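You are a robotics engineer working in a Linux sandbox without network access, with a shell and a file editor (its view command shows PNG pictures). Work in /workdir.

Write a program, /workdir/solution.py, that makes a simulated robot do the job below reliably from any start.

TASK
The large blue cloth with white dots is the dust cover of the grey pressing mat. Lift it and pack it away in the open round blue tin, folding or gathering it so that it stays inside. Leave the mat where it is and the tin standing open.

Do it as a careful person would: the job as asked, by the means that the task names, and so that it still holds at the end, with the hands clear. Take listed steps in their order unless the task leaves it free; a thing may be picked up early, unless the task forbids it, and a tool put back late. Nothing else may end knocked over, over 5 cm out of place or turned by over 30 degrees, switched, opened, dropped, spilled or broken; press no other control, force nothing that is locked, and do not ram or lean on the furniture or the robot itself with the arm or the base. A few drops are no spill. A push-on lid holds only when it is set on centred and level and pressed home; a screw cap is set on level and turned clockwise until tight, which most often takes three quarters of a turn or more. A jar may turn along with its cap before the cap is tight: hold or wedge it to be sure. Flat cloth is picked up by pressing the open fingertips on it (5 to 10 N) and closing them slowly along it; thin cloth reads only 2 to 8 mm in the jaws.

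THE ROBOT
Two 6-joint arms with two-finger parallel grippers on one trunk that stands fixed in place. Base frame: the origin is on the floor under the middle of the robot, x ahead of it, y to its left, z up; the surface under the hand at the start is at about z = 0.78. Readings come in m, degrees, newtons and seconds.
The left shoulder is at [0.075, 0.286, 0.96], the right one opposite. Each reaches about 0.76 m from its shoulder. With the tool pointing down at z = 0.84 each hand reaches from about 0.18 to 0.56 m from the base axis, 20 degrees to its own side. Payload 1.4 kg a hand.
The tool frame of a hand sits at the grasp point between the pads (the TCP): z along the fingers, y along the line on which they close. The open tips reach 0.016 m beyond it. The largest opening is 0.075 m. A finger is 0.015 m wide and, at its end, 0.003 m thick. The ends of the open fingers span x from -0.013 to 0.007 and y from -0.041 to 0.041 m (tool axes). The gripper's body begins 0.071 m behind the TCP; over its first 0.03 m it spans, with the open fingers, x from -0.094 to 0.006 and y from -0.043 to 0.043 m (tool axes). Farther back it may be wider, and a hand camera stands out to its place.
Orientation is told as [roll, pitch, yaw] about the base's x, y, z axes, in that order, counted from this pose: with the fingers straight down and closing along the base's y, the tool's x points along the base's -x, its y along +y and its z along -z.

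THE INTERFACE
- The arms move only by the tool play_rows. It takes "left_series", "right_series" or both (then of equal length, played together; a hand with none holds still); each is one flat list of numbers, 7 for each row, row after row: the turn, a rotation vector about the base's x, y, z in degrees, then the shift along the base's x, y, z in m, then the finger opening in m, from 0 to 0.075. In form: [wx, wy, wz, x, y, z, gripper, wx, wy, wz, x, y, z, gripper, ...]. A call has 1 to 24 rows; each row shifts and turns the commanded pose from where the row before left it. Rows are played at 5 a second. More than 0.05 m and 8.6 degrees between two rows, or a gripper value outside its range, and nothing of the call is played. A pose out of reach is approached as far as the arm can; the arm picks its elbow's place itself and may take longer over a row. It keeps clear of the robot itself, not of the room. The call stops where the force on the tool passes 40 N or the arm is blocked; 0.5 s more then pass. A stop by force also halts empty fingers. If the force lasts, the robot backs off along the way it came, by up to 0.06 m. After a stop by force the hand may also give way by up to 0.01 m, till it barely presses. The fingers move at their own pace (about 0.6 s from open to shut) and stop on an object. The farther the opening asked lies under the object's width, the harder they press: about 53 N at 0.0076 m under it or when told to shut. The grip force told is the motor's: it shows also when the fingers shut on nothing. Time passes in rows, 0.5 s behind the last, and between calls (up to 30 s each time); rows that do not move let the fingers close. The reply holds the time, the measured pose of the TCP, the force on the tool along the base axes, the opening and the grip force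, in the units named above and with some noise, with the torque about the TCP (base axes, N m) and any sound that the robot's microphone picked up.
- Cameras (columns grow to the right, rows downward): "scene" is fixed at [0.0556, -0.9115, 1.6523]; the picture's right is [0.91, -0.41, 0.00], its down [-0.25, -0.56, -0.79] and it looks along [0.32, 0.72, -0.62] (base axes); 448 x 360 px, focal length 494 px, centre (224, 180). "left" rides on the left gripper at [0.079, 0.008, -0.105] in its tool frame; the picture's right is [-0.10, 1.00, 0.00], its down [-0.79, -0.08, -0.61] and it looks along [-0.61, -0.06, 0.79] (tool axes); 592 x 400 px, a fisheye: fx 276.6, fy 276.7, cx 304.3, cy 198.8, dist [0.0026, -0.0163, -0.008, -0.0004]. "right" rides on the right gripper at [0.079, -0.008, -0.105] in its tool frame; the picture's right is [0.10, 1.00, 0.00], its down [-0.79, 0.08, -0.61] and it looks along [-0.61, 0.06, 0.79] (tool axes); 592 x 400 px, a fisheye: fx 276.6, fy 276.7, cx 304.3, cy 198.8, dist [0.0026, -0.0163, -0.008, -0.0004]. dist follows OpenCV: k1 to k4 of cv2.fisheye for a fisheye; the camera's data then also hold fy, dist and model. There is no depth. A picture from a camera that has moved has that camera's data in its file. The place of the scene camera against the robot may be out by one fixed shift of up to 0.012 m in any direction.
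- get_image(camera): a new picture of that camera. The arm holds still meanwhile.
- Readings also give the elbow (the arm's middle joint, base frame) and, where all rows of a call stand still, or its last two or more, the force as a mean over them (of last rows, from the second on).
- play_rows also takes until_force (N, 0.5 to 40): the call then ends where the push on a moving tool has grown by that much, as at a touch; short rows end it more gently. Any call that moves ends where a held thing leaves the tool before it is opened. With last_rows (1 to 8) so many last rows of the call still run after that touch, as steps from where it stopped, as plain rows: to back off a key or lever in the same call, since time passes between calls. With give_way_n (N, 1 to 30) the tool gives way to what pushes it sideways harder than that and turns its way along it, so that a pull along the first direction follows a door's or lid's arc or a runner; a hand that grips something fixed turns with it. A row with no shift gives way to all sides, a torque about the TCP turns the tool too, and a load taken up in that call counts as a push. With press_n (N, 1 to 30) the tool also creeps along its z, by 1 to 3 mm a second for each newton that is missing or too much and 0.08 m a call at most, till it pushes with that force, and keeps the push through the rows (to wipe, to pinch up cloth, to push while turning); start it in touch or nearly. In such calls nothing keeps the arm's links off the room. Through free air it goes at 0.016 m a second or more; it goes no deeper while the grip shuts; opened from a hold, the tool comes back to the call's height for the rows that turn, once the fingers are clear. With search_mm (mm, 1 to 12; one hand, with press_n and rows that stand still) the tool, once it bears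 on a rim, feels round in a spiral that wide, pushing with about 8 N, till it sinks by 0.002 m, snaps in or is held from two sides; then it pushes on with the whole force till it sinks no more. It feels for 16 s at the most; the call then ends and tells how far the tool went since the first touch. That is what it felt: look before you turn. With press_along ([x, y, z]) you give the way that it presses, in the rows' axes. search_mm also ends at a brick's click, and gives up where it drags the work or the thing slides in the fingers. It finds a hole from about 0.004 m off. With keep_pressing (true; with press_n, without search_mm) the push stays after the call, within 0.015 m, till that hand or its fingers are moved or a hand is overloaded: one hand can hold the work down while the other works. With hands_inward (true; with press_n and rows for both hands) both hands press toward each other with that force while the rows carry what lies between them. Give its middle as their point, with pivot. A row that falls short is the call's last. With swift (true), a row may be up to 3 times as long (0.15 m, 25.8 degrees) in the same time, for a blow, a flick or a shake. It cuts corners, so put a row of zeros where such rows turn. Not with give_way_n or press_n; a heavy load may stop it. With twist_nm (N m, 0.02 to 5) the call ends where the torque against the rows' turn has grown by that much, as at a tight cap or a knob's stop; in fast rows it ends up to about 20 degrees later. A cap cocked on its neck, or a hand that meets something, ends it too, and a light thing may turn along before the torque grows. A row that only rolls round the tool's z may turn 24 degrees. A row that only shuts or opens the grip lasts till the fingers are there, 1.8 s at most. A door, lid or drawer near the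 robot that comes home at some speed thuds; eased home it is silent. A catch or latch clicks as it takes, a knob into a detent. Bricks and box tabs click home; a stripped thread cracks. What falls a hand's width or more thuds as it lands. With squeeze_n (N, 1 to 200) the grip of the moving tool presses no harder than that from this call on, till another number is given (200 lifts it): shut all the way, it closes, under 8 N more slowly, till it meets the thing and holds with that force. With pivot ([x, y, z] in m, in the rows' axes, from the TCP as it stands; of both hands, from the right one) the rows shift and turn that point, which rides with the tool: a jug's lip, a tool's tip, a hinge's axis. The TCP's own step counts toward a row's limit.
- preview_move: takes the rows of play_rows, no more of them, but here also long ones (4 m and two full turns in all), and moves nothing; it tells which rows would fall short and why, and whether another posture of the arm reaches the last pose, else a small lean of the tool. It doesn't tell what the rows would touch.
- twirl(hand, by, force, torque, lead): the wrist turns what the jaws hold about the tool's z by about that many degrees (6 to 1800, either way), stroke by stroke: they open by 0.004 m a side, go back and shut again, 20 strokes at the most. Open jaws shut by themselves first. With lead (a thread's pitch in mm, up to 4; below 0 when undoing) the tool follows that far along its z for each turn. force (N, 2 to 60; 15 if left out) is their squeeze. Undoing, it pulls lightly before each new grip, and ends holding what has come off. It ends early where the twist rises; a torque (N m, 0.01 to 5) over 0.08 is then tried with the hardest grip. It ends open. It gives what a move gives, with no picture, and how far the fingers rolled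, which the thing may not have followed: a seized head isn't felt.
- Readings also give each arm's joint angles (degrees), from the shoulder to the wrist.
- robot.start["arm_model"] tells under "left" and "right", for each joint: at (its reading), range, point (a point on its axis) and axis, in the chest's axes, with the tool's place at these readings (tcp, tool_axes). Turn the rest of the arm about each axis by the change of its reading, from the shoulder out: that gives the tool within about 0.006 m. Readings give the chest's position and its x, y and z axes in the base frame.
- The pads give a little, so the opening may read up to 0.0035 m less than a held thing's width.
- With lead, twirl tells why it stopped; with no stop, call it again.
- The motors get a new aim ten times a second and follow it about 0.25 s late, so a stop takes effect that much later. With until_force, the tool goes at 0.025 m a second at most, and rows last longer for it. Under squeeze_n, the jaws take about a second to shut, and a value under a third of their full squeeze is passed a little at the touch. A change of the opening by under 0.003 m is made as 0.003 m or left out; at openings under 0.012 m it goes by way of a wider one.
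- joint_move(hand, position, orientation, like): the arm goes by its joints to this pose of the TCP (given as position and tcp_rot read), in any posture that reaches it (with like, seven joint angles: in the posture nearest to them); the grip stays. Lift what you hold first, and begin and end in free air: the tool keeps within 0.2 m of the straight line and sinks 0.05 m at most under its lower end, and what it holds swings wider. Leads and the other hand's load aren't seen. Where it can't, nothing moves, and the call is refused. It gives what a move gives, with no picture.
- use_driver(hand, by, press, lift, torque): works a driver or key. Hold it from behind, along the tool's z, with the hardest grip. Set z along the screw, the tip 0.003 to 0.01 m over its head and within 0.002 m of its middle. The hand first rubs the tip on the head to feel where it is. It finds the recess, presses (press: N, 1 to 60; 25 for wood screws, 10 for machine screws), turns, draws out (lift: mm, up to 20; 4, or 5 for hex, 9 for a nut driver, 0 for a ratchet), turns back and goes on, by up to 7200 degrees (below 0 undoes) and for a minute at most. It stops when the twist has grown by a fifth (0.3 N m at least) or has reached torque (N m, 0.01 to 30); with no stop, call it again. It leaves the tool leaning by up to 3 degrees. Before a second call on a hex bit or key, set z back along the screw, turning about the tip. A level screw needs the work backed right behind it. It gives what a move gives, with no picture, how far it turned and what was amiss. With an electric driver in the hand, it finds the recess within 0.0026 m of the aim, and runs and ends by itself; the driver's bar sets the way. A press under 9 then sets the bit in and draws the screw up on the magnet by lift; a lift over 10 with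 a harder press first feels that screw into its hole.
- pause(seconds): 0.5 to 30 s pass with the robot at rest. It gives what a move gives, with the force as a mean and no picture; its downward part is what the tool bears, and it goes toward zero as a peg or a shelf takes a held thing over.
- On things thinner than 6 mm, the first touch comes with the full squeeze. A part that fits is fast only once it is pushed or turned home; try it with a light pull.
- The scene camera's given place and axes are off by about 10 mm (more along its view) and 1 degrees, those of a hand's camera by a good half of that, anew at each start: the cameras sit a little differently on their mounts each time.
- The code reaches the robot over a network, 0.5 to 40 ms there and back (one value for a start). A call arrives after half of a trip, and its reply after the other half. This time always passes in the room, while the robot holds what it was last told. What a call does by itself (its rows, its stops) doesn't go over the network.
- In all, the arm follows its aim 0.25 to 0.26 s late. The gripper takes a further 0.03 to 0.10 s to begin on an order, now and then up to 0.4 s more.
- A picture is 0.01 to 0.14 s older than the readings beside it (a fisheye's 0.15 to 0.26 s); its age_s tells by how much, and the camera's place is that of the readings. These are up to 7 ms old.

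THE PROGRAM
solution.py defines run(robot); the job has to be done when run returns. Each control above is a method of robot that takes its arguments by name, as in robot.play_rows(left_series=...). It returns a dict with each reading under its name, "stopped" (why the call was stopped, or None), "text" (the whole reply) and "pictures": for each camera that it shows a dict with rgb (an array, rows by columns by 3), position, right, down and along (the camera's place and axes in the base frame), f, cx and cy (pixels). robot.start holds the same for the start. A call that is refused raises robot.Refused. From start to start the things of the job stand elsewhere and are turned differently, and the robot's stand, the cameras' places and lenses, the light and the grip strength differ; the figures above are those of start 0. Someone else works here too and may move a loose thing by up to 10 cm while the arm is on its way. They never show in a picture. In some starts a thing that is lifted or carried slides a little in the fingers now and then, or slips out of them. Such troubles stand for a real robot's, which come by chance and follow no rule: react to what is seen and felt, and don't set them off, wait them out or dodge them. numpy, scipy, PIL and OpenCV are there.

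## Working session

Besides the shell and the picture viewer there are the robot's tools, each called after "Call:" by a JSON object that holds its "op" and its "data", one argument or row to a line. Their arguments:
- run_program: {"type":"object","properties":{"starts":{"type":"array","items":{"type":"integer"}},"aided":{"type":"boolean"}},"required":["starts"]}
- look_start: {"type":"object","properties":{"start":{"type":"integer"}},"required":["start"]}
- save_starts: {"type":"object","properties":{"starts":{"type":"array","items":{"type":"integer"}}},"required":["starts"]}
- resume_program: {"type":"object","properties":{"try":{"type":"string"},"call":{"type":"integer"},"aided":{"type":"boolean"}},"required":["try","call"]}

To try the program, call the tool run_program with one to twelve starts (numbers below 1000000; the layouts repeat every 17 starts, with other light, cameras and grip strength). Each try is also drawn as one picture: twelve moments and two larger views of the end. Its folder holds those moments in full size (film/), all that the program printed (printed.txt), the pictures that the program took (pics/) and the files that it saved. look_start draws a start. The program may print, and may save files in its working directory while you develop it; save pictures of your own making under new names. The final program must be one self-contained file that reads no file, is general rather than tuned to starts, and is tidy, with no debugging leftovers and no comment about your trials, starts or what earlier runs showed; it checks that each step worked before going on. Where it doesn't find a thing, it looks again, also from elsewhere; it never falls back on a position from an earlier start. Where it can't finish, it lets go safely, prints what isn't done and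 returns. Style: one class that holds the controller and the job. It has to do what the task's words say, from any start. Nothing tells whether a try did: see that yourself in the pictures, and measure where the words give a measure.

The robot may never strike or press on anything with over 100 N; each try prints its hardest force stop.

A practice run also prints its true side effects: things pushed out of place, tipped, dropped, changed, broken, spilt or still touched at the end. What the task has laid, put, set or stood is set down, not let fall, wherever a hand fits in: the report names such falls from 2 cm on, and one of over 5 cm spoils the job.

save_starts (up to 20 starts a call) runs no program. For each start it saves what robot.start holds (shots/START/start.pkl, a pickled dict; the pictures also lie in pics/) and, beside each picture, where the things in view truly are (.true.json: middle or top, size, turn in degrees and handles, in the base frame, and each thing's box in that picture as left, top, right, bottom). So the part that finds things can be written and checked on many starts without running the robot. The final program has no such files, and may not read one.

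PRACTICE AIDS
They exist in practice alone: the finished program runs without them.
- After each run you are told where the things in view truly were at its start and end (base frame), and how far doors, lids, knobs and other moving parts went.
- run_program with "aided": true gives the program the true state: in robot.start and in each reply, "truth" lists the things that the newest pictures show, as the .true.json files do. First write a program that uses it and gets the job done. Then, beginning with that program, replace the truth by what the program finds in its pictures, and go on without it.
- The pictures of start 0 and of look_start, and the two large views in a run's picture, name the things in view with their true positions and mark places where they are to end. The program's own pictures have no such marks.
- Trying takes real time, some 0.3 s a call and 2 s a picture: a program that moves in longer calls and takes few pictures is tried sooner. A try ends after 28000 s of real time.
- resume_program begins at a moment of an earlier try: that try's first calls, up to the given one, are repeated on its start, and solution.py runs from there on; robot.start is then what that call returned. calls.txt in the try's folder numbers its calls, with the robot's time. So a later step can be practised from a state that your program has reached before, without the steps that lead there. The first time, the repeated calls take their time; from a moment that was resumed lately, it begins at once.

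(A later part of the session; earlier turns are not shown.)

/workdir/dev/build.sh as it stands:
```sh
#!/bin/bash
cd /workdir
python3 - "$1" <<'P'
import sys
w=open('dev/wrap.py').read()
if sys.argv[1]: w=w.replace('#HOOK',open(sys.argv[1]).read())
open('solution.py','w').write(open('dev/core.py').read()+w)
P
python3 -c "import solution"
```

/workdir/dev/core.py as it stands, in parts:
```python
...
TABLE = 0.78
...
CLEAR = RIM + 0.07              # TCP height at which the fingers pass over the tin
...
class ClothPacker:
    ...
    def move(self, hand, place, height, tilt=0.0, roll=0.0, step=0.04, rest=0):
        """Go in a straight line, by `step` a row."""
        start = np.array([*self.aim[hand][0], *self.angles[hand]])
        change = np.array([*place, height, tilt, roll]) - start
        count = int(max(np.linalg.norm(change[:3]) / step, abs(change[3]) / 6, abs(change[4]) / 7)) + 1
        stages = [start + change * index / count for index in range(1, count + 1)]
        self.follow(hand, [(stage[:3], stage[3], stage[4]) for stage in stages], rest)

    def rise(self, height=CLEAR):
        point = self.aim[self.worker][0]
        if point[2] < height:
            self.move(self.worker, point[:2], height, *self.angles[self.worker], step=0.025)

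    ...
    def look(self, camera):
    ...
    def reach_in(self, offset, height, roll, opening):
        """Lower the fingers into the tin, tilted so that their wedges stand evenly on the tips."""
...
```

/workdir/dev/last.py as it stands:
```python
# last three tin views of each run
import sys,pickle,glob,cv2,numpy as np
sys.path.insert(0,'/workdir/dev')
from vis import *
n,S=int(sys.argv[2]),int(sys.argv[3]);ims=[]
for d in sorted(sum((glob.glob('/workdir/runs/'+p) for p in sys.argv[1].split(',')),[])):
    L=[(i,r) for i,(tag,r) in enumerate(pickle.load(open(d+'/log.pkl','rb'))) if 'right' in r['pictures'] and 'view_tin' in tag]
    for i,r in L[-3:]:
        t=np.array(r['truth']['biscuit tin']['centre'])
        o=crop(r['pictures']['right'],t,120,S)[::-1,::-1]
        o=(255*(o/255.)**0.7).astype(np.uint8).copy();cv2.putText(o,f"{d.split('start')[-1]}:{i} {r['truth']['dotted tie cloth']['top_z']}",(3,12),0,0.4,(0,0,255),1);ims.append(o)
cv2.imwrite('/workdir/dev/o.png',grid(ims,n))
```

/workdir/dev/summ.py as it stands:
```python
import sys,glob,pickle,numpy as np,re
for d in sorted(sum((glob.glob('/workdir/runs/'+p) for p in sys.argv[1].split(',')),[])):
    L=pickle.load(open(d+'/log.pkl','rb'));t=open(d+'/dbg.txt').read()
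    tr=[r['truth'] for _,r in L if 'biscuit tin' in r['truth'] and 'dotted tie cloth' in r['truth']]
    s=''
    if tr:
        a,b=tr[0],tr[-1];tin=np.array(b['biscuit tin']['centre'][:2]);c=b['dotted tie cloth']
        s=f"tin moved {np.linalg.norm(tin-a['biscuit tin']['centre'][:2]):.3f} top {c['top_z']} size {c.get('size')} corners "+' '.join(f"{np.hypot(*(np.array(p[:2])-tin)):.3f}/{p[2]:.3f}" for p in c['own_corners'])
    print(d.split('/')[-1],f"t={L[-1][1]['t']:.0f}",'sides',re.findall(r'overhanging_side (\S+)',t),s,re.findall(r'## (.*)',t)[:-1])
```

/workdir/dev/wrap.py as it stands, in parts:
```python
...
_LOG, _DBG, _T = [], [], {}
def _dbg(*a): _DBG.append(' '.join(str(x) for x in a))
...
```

```bash
cd /workdir && python3 dev/summ.py '019_*' | cut -c1-260 | sed 's/size None//'; grep -v "fit_tin\|round_the" runs/019_start64/dbg.txt | grep -A22 -m1 "find_cloth" | cut -c1-190; echo ...; grep -v "fit_tin\|round_the" runs/019_start64/dbg.txt | grep -A14 "pinch<pick" | tail -22 | cut -c1-190
```

```text
019_start58 t=116 sides ['False', 'False'] tin moved 0.092 top 0.834  corners 0.049/0.795 0.057/0.785 0.018/0.784 0.062/0.787 ['push -35']
019_start61 t=99 sides ['False', 'False'] tin moved 0.069 top 0.833  corners 0.026/0.788 0.044/0.787 0.053/0.786 0.062/0.797 ['push 180']
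019_start62 t=111 sides ['False', 'False'] tin moved 0.096 top 0.829  corners 0.030/0.785 0.062/0.803 0.062/0.787 0.062/0.793 ['push -10']
019_start64 t=153 sides ['False', 'False', 'False'] tin moved 0.074 top 0.825  corners 0.064/0.802 0.019/0.787 0.024/0.785 0.043/0.788 ['push -135', 'pack: the cloth is not in the fingers']
019_start65 t=104 sides ['False', 'False'] tin moved 0.089 top 0.829  corners 0.063/0.800 0.038/0.791 0.045/0.792 0.060/0.794 ['push -90']
019_start67 t=99 sides ['False', 'False'] tin moved 0.073 top 0.828  corners 0.062/0.785 0.053/0.785 0.064/0.789 0.013/0.785 ['push 150']
019_start73 t=106 sides ['False', 'False'] tin moved 0.070 top 0.84  corners 0.037/0.784 0.032/0.784 0.032/0.785 0.021/0.789 ['push 180']
019_start74 t=140 sides ['False', '-130', 'False'] tin moved 0.097 top 0.836  corners 0.015/0.796 0.032/0.788 0.025/0.785 0.065/0.798 ['push -10']
23 find_cloth<pick        r t=43.9 p=[ 0.3927 -0.1247  1.0107] e=[ 2. -1.  1.] rot=[0.0, -24.3, 28.1] F=[-3.8, -2.3, -2.2] op=0.0749 ff=0.1 
24   pic right cloth [0.574, -0.023, 0.793] top 0.796 (0.546 0.793) (0.325 0.793) (0.466 0.793) (0.637 0.796) tin [0.371, -0.449] 20.0
      cloth_on_table [ 0.5891 -0.0107] area=0.0607
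25 pinch<pick             r t=46.3 p=[ 0.5812 -0.0196  0.886 ] e=[ 4. -2.  6.] rot=[0.0, -32.5, 28.3] F=[2.8, 1.8, 1.4] op=0.0749 ff=0.2 
26   pic right cloth [0.574, -0.023, 0.793] top 0.796 (0.546 0.793) (0.325 0.793) (0.466 0.793) (0.637 0.796) tin [0.371, -0.449] 20.0
      blue_share 1.000
27 pinch<pick             r t=48.6 p=[ 0.5851 -0.0146  0.8155] e=[ 8.  3. 30.] rot=[0.4, -30.8, 28.4] F=[3.5, 1.7, 7.5] op=0.0749 ff=0.1 
28 pinch<pick             r t=49.5 p=[ 0.5854 -0.0142  0.8151] e=[ 8.  4. 35.] rot=[0.6, -31.1, 28.3] F=[3.3, 0.3, 9.2] op=0.0749 ff=0.0 
29 set_grip<pinch         r t=52.9 p=[ 0.5885 -0.0032  0.8142] e=[11. 15. 34.] rot=[1.4, -33.2, 28.5] F=[-7.2, -2.1, 6.2] op=0.0 ff=45.9 
30 lift<carry_in          r t=54.8 p=[ 0.5643 -0.0226  0.8886] e=[ -0.   2. -11.] rot=[0.1, -28.9, 28.7] F=[10.6, 6.5, 0.6] op=0.0 ff=46.0 
31 lift<carry_in          r t=56.8 p=[ 0.5534 -0.0311  1.0301] e=[  2.   1. -10.] rot=[0.2, -41.0, 28.5] F=[6.1, 2.9, 3.2] op=0.0 ff=46.0 
32   pic right cloth [0.587, -0.028, 0.795] top 0.82 (0.562 0.793) (0.338 0.793) (0.469 0.793) (0.629 0.796) tin [0.371, -0.449] 20.0
      blue_share 0.000
## pack: the cloth is not in the fingers
33   pic right cloth [0.587, -0.028, 0.795] top 0.82 (0.562 0.793) (0.338 0.793) (0.469 0.793) (0.629 0.796) tin [0.371, -0.449] 20.0
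      blue_share 0.000
34 set_grip<let_go        r t=57.9 p=[ 0.5528 -0.0309  1.0295] e=[  1.   1. -10.] rot=[0.2, -41.0, 28.5] F=[-6.1, -4.2, -4.7] op=0.0401 ff=0.0 
35 view_tin<survey        r t=63.2 p=[ 0.4323 -0.3442  0.947 ] e=[33. 80. 17.] rot=[-0.4, -19.8, -86.3] F=[5.4, 0.7, 1.2] op=0.0749 ff=0.1 
36 view_tin<survey        r t=65.4 p=[ 0.4005 -0.4247  0.9255] e=[ 1. -0. -5.] rot=[2.7, -19.9, -120.5] F=[3.5, -0.3, 1.5] op=0.0749 ff=0.1 
37   pic right cloth [0.587, -0.028, 0.795] top 0.82 (0.562 0.793) (0.338 0.793) (0.469 0.793) (0.629 0.796) tin [0.371, -0.449] 20.0
38 view_tin<survey        r t=69.7 p=[ 0.341  -0.4395  0.9263] e=[ 1. -1. -4.] rot=[-0.4, -19.7, -26.5] F=[2.3, -0.3, 0.5] op=0.0749 ff=0.2 
39   pic right cloth [0.587, -0.028, 0.795] top 0.82 (0.562 0.793) (0.338 0.793) (0.469 0.793) (0.629 0.796) tin [0.371, -0.449] 20.0
40 view_tin<survey        r t=74.1 p=[ 0.3646 -0.4951  0.9291] e=[ 0. -0. -1.] rot=[-3.8, -19.3, 68.7] F=[-0.7, 1.1, 0.0] op=0.0749 ff=0.1 
...
38 view_tin<survey        r t=69.7 p=[ 0.341  -0.4395  0.9263] e=[ 1. -1. -4.] rot=[-0.4, -19.7, -26.5] F=[2.3, -0.3, 0.5] op=0.0749 ff=0.2 
39   pic right cloth [0.587, -0.028, 0.795] top 0.82 (0.562 0.793) (0.338 0.793) (0.469 0.793) (0.629 0.796) tin [0.371, -0.449] 20.0
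--
46 pinch<pick             r t=81.4 p=[ 0.5916 -0.023   0.88  ] e=[-2. -1. -0.] rot=[0.1, -34.7, 27.3] F=[-2.7, -1.3, -0.1] op=0.0749 ff=0.1 
47   pic right cloth [0.587, -0.028, 0.795] top 0.82 (0.562 0.793) (0.338 0.793) (0.469 0.793) (0.629 0.796) tin [0.371, -0.449] 20.0
      blue_share 1.000
48 pinch<pick             r t=83.6 p=[ 0.6019 -0.0168  0.8151] e=[ 9.  5. 30.] rot=[0.3, -35.0, 27.5] F=[-4.8, -2.4, 7.9] op=0.0749 ff=0.1 
49 pinch<pick             r t=84.6 p=[ 0.6031 -0.0161  0.815 ] e=[10.  5. 35.] rot=[0.5, -35.4, 27.5] F=[1.4, 0.8, 8.5] op=0.0749 ff=0.1 
50 set_grip<pinch         r t=91.9 p=[ 0.6062 -0.0067  0.8142] e=[13. 15. 34.] rot=[1.5, -37.4, 27.6] F=[-4.4, -1.2, 5.3] op=0.0024 ff=60.1 
51 lift<carry_in          r t=93.9 p=[ 0.5723 -0.0308  0.8848] e=[ -3.   0. -15.] rot=[0.5, -30.7, 27.6] F=[-2.8, -0.6, -3.1] op=0.0024 ff=59.9 
52 lift<carry_in          r t=95.8 p=[ 0.5566 -0.0409  1.0302] e=[  0.  -0. -10.] rot=[0.3, -41.4, 27.5] F=[6.5, 3.2, 1.6] op=0.0024 ff=60.4 
53   pic left cloth [0.567, -0.038, 0.957] top 1.032 (0.495 0.860) (0.403 0.848) (0.469 0.883) (0.518 0.936) tin [0.371, -0.449] 20.0
      hanging_length 0.144
54   pic left cloth [0.566, -0.038, 0.957] top 1.032 (0.498 0.861) (0.404 0.848) (0.469 0.882) (0.520 0.937) tin [0.371, -0.449] 20.0
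55 wind_in<carry_in       r t=100.6 p=[ 0.3485 -0.4446  1.034 ] e=[-0. -1. -6.] rot=[-0.1, -14.1, -25.8] F=[1.0, 0.6, -0.1] op=0.0024 ff=60.2 
56 circle_down<wind_in    r t=103.5 p=[ 0.3499 -0.4439  1.0028] e=[ 1. -0. -6.] rot=[-0.1, -7.8, -25.9] F=[6.8, -2.0, 2.7] op=0.0024 ff=60.5 
57   pic left cloth [0.346, -0.438, 0.932] top 1.012 (0.071 0.844) (0.070 0.835) (0.035 0.851) (0.047 0.892) tin [0.371, -0.449] 20.0
58 circle_down<wind_in    r t=106.8 p=[ 0.3505 -0.4447  0.9715] e=[ 2. -1. -5.] rot=[-0.1, -7.5, -25.9] F=[4.4, -1.1, 1.4] op=0.0024 ff=60.7 
59   pic left cloth [0.348, -0.437, 0.901] top 0.981 (0.079 0.816) (0.058 0.802) (0.035 0.820) (0.048 0.861) tin [0.371, -0.449] 20.0
60 circle_down<wind_in    r t=110.2 p=[ 0.3485 -0.4452  0.94  ] e=[-0. -2. -5.] rot=[-0.1, -7.2, -25.8] F=[2.0, -0.3, 0.6] op=0.0024 ff=60.1 
61   pic left cloth [0.351, -0.439, 0.87] top 0.949 (0.050 0.787) (0.023 0.785) (0.033 0.790) (0.045 0.829) tin [0.371, -0.449] 20.0
62 circle_down<wind_in    r t=113.5 p=[ 0.3485 -0.4442  0.91  ] e=[-0. -1. -3.] rot=[0.0, -7.2, -25.7] F=[4.6, -1.5, 0.7] op=0.0024 ff=60.1 
```

```bash
cd /workdir && cat > dev/h_pats.py <<'P'
class Job(ClothPacker):
    def top(self):
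        self.look(self.watcher); return _T['dotted tie cloth']['top_z']
    def pat(self, roll):
        tops=[]
        for r,o in ((80,0.055),(20,0.075),(-40,0.075),(-100,0.075),(-50,0.0)):
            self.reach_in(0, TABLE + 0.018, r, o); 
            self.rise(); self.move(self.worker,self.aim[self.worker][0][:2],CLEAR,*self.angles[self.worker],rest=4)
            tops.append(self.top())
        _dbg('## tops',tops)
P
bash dev/build.sh dev/h_pats.py
```

```text
(no output)
```

Call:
{"op": "run_program", "data": {
  "starts": [17,23,75,76,77,78,79,80],
  "aided": true
}}

```text
start 17: the program ran to its end; ended at 129 s after 78 calls; force stops 0; side effects: none; picture: runs/020_start17/film.png
truly, at the start (base frame, m): dotted tie cloth middle [0.525, 0.077, 0.793], its own corners [[0.375, 0.194, 0.793], [0.379, -0.029, 0.793], [0.659, -0.028, 0.793], [0.656, 0.194, 0.796]], 100% lying open; biscuit tin middle [0.44, -0.302, 0.805], turned 94.0 degrees; pressing mat middle [0.54, 0.08, 0.786], turned -90.0 degrees; paper ball middle [0.275, 0.39, 0.792], turned -38.0 degrees
truly, at the end (base frame, m): dotted tie cloth middle [0.439, -0.301, 0.795], its own corners [[0.385, -0.307, 0.788], [0.388, -0.333, 0.785], [0.473, -0.309, 0.784], [0.503, -0.305, 0.801]], 20% lying open; biscuit tin middle [0.44, -0.302, 0.805], turned 94.0 degrees; paper ball middle [0.275, 0.39, 0.792], turned -38.0 degrees; pressing mat middle [0.54, 0.08, 0.786], turned -90.0 degrees; steel washer middle [0.669, -0.39, 0.782], turned 120.0 degrees
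truly, parts that move: iron heat dial turns from 0 (shut) to 270 (open) degrees: 0 at the start, 0 to 0 on the way, 0 at the end
The cloth is packed in the tin.

start 23: the program ran to its end; ended at 199 s after 124 calls; force stops 0; side effects: none; picture: runs/020_start23/film.png
truly, at the start (base frame, m): dotted tie cloth middle [0.574, 0.027, 0.793], its own corners [[0.425, 0.144, 0.793], [0.429, -0.079, 0.793], [0.709, -0.078, 0.793], [0.705, 0.144, 0.796]], 100% lying open; biscuit tin middle [0.516, -0.251, 0.805], turned 55.0 degrees; paper ball middle [0.325, 0.34, 0.792], turned -38.0 degrees; pressing mat middle [0.59, 0.03, 0.786], turned -90.0 degrees; paper ball middle [0.396, 0.412, 0.789], turned -83.0 degrees
truly, at the end (base frame, m): dotted tie cloth middle [0.496, -0.252, 0.797], its own corners [[0.535, -0.194, 0.788], [0.507, -0.31, 0.785], [0.522, -0.281, 0.784], [0.58, -0.247, 0.784]], 20% lying open; biscuit tin middle [0.516, -0.251, 0.805], turned 55.0 degrees; paper ball middle [0.325, 0.34, 0.792], turned -38.0 degrees; paper ball middle [0.396, 0.412, 0.789], turned -83.0 degrees; pressing mat middle [0.59, 0.03, 0.786], turned -90.0 degrees
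truly, parts that move: iron heat dial turns from 0 (shut) to 270 (open) degrees: 0 at the start, 0 to 0 on the way, 0 at the end
The cloth is packed in the tin.

start 75: the program ran to its end; ended at 124 s after 78 calls; force stops 0; side effects: none; picture: runs/020_start75/film.png
truly, at the start (base frame, m): dotted tie cloth middle [0.574, 0.027, 0.793], its own corners [[0.425, 0.144, 0.793], [0.429, -0.079, 0.793], [0.709, -0.078, 0.793], [0.705, 0.144, 0.796]], 100% lying open; biscuit tin middle [0.539, -0.36, 0.805], turned 79.0 degrees; paper ball middle [0.325, 0.34, 0.792], turned -38.0 degrees; pressing mat middle [0.59, 0.03, 0.786], turned -90.0 degrees; paper ball middle [0.396, 0.412, 0.789], turned -83.0 degrees
truly, at the end (base frame, m): dotted tie cloth middle [0.527, -0.366, 0.797], its own corners [[0.575, -0.364, 0.785], [0.534, -0.342, 0.785], [0.512, -0.398, 0.785], [0.588, -0.34, 0.785]], 19% lying open; biscuit tin middle [0.539, -0.36, 0.805], turned 79.0 degrees; paper ball middle [0.325, 0.34, 0.792], turned -38.0 degrees; paper ball middle [0.396, 0.412, 0.789], turned -83.0 degrees; pressing mat middle [0.59, 0.03, 0.786], turned -90.0 degrees
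truly, parts that move: iron heat dial turns from 0 (shut) to 270 (open) degrees: 0 at the start, 0 to 0 on the way, 0 at the end
The cloth is packed in the tin.

start 76: the program ran to its end; ended at 126 s after 79 calls; force stops 0; side effects: none; picture: runs/020_start76/film.png
truly, at the start (base frame, m): dotted tie cloth middle [0.574, 0.027, 0.793], its own corners [[0.425, 0.144, 0.793], [0.429, -0.079, 0.793], [0.709, -0.078, 0.793], [0.705, 0.144, 0.796]], 100% lying open; biscuit tin middle [0.441, -0.316, 0.805], turned 0.0 degrees; paper ball middle [0.325, 0.34, 0.792], turned -38.0 degrees; paper ball middle [0.396, 0.412, 0.789], turned -83.0 degrees
truly, at the end (base frame, m): dotted tie cloth middle [0.431, -0.318, 0.795], its own corners [[0.441, -0.255, 0.79], [0.433, -0.334, 0.792], [0.412, -0.325, 0.785], [0.432, -0.298, 0.785]], 21% lying open; biscuit tin middle [0.441, -0.316, 0.805], turned 0.0 degrees; paper ball middle [0.325, 0.34, 0.792], turned -38.0 degrees
truly, parts that move: iron heat dial turns from 0 (shut) to 270 (open) degrees: 0 at the start, 0 to 0 on the way, 0 at the end
The cloth is packed in the tin.

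start 77: the program ran to its end; ended at 128 s after 81 calls; force stops 0; side effects: none; picture: runs/020_start77/film.png
truly, at the start (base frame, m): dotted tie cloth middle [0.575, 0.077, 0.793], its own corners [[0.425, 0.194, 0.793], [0.429, -0.029, 0.793], [0.709, -0.028, 0.793], [0.706, 0.194, 0.796]], 100% lying open; biscuit tin middle [0.499, -0.192, 0.805], turned -105.0 degrees; pressing mat middle [0.59, 0.08, 0.786], turned -90.0 degrees; paper ball middle [0.325, 0.39, 0.792], turned -38.0 degrees
truly, at the end (base frame, m): dotted tie cloth middle [0.488, -0.206, 0.797], its own corners [[0.489, -0.236, 0.786], [0.469, -0.231, 0.785], [0.471, -0.175, 0.785], [0.476, -0.182, 0.785]], 17% lying open; biscuit tin middle [0.499, -0.192, 0.805], turned -105.0 degrees; paper ball middle [0.325, 0.39, 0.792], turned -38.0 degrees; pressing mat middle [0.59, 0.08, 0.786], turned -90.0 degrees
truly, parts that move: iron heat dial turns from 0 (shut) to 270 (open) degrees: 0 at the start, 0 to 0 on the way, 0 at the end
The cloth is packed in the tin.

start 78: the program ran to its end; ended at 121 s after 77 calls; force stops 0; side effects: none; picture: runs/020_start78/film.png
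truly, at the start (base frame, m): dotted tie cloth middle [0.525, 0.077, 0.793], its own corners [[0.375, 0.194, 0.793], [0.379, -0.029, 0.793], [0.659, -0.028, 0.793], [0.656, 0.194, 0.796]], 100% lying open; biscuit tin middle [0.429, -0.336, 0.805], turned -163.0 degrees; paper ball middle [0.275, 0.39, 0.792], turned -38.0 degrees; paper ball middle [0.346, 0.462, 0.789], turned -83.0 degrees; pressing mat middle [0.54, 0.08, 0.786], turned -90.0 degrees; iron heat dial middle [0.695, 0.37, 0.865], turned to 0.0 degrees (shut 0.0, open 270.0); iron middle [0.68, 0.37, 0.862], turned 0.0 degrees; silicone iron rest middle [0.68, 0.37, 0.783], turned -90.0 degrees
truly, at the end (base frame, m): dotted tie cloth middle [0.418, -0.334, 0.797], its own corners [[0.399, -0.28, 0.785], [0.391, -0.362, 0.785], [0.373, -0.365, 0.785], [0.44, -0.323, 0.785]], 21% lying open; biscuit tin middle [0.429, -0.336, 0.805], turned -163.0 degrees; paper ball middle [0.275, 0.39, 0.792], turned -38.0 degrees; pressing mat middle [0.54, 0.08, 0.786], turned -90.0 degrees; steel washer middle [0.669, -0.39, 0.782], turned 120.0 degrees
truly, parts that move: iron heat dial turns from 0 (shut) to 270 (open) degrees: 0 at the start, 0 to 0 on the way, 0 at the end
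The cloth is packed in the tin.

start 79: the program ran to its end; ended at 129 s after 77 calls; force stops 0; side effects: none; picture: runs/020_start79/film.png
truly, at the start (base frame, m): dotted tie cloth middle [0.574, -0.023, 0.793], its own corners [[0.425, 0.094, 0.793], [0.429, -0.129, 0.793], [0.709, -0.128, 0.793], [0.705, 0.094, 0.796]], 100% lying open; biscuit tin middle [0.529, -0.27, 0.805], turned 108.0 degrees; paper ball middle [0.325, 0.29, 0.792], turned -38.0 degrees; paper ball middle [0.395, 0.362, 0.789], turned -83.0 degrees; pressing mat middle [0.59, -0.02, 0.786], turned -90.0 degrees
truly, at the end (base frame, m): dotted tie cloth middle [0.516, -0.28, 0.796], its own corners [[0.511, -0.257, 0.785], [0.514, -0.332, 0.784], [0.542, -0.246, 0.785], [0.56, -0.247, 0.786]], 19% lying open; biscuit tin middle [0.529, -0.27, 0.805], turned 108.0 degrees; paper ball middle [0.325, 0.29, 0.792], turned -38.0 degrees; paper ball middle [0.395, 0.362, 0.789], turned -83.0 degrees; pressing mat middle [0.59, -0.02, 0.786], turned -90.0 degrees
truly, parts that move: iron heat dial turns from 0 (shut) to 270 (open) degrees: 0 at the start, 0 to 0 on the way, 0 at the end
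The cloth is packed in the tin.

start 80: the program ran to its end; ended at 133 s after 79 calls; force stops 0; side effects: none; picture: runs/020_start80/film.png
truly, at the start (base frame, m): dotted tie cloth middle [0.575, 0.077, 0.793], its own corners [[0.425, 0.194, 0.793], [0.429, -0.029, 0.793], [0.709, -0.028, 0.793], [0.706, 0.194, 0.796]], 100% lying open; biscuit tin middle [0.51, -0.213, 0.805], turned 158.0 degrees; pressing mat middle [0.59, 0.08, 0.786], turned -90.0 degrees; paper ball middle [0.325, 0.39, 0.792], turned -38.0 degrees
truly, at the end (base frame, m): dotted tie cloth middle [0.501, -0.21, 0.796], its own corners [[0.473, -0.187, 0.785], [0.469, -0.257, 0.786], [0.467, -0.26, 0.785], [0.498, -0.205, 0.784]], 22% lying open; biscuit tin middle [0.51, -0.213, 0.805], turned 158.0 degrees; paper ball middle [0.325, 0.39, 0.792], turned -38.0 degrees
truly, parts that move: iron heat dial turns from 0 (shut) to 270 (open) degrees: 0 at the start, 0 to 0 on the way, 0 at the end
The cloth is packed in the tin.
```

```bash
cd /workdir && python3 dev/summ.py '020_*' | sed 's/size None.*\[.tops/ tops/' | cut -c1-220; grep -h "reach_in<pat" runs/020_start17/dbg.txt runs/020_start77/dbg.txt | awk 'NR%2==0' | cut -c1-170; python3 dev/last.py '020_*' 6 200
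```

```text
020_start17 t=129 sides ['False', 'False'] tin moved 0.000 top 0.826  tops [0.839, 0.839, 0.825, 0.826, 0.826]']
020_start23 t=199 sides ['False', '-25', 'False'] tin moved 0.000 top 0.824  tops [0.846, 0.844, 0.844, 0.847, 0.845]', 'tops [0.829, 0.829, 0.829, 0.821, 0.824]']
020_start75 t=124 sides ['False', 'False'] tin moved 0.000 top 0.823  tops [0.829, 0.827, 0.826, 0.821, 0.823]']
020_start76 t=126 sides ['False', 'False'] tin moved 0.000 top 0.824  tops [0.826, 0.827, 0.828, 0.825, 0.824]']
020_start77 t=128 sides ['False', 'False'] tin moved 0.000 top 0.831  tops [0.833, 0.834, 0.835, 0.835, 0.831]']
020_start78 t=121 sides ['False', 'False'] tin moved 0.000 top 0.824  tops [0.831, 0.83, 0.826, 0.825, 0.824]']
020_start79 t=129 sides ['False', 'False'] tin moved 0.000 top 0.828  tops [0.837, 0.837, 0.831, 0.83, 0.828]']
020_start80 t=133 sides ['False', 'False'] tin moved 0.000 top 0.826  tops [0.825, 0.827, 0.829, 0.825, 0.826]']
42 reach_in<pat           r t=77.7 p=[ 0.4374 -0.3099  0.8066] e=[ 2. -0.  9.] rot=[-0.8, -16.9, 78.7] F=[-1.6, -0.4, 2.3] op=0.0546 ff=0.1 
48 reach_in<pat           r t=86.0 p=[ 0.4324 -0.3047  0.8064] e=[ 3. -0.  8.] rot=[-0.2, -17.4, 19.6] F=[-1.1, -0.6, 1.9] op=0.0748 ff=0.1 
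54 reach_in<pat           r t=93.8 p=[ 0.4338 -0.2963  0.8059] e=[3. 0. 8.] rot=[0.7, -17.5, -39.6] F=[1.7, -1.0, 1.9] op=0.0748 ff=0.2 
60 reach_in<pat           r t=101.7 p=[ 0.4418 -0.294   0.8059] e=[ 4. -0.  8.] rot=[3.6, -16.3, -100.1] F=[0.6, -0.1, 2.1] op=0.0748 ff=0.1 
66 reach_in<pat           r t=109.3 p=[ 0.4356 -0.2955  0.8066] e=[4. 0. 9.] rot=[0.3, -17.6, -49.5] F=[-0.1, 0.4, 2.7] op=0.0 ff=39.7 
45 reach_in<pat           r t=78.2 p=[ 0.5017 -0.1935  0.8093] e=[ 3.  1. 11.] rot=[-1.0, -17.3, 93.5] F=[1.8, 0.8, 6.4] op=0.0546 ff=0.1 
51 reach_in<pat           r t=86.0 p=[ 0.4976 -0.1892  0.8079] e=[ 6.  2. 10.] rot=[-0.8, -18.7, 34.5] F=[0.7, 0.3, 5.1] op=0.0747 ff=0.1 
57 reach_in<pat           r t=93.7 p=[ 0.4938 -0.1822  0.8099] e=[ 3.  1. 12.] rot=[0.7, -17.5, -25.0] F=[1.0, -0.1, 6.1] op=0.0748 ff=0.1 
63 reach_in<pat           r t=101.4 p=[ 0.5011 -0.1778  0.8087] e=[ 3.  1. 11.] rot=[4.4, -16.3, -85.8] F=[1.4, 0.6, 4.8] op=0.0747 ff=0.1 
69 reach_in<pat           r t=108.8 p=[ 0.4952 -0.1793  0.8094] e=[ 3.  3. 11.] rot=[1.2, -18.1, -35.1] F=[0.1, 1.1, 5.0] op=0.0 ff=37.3 
```

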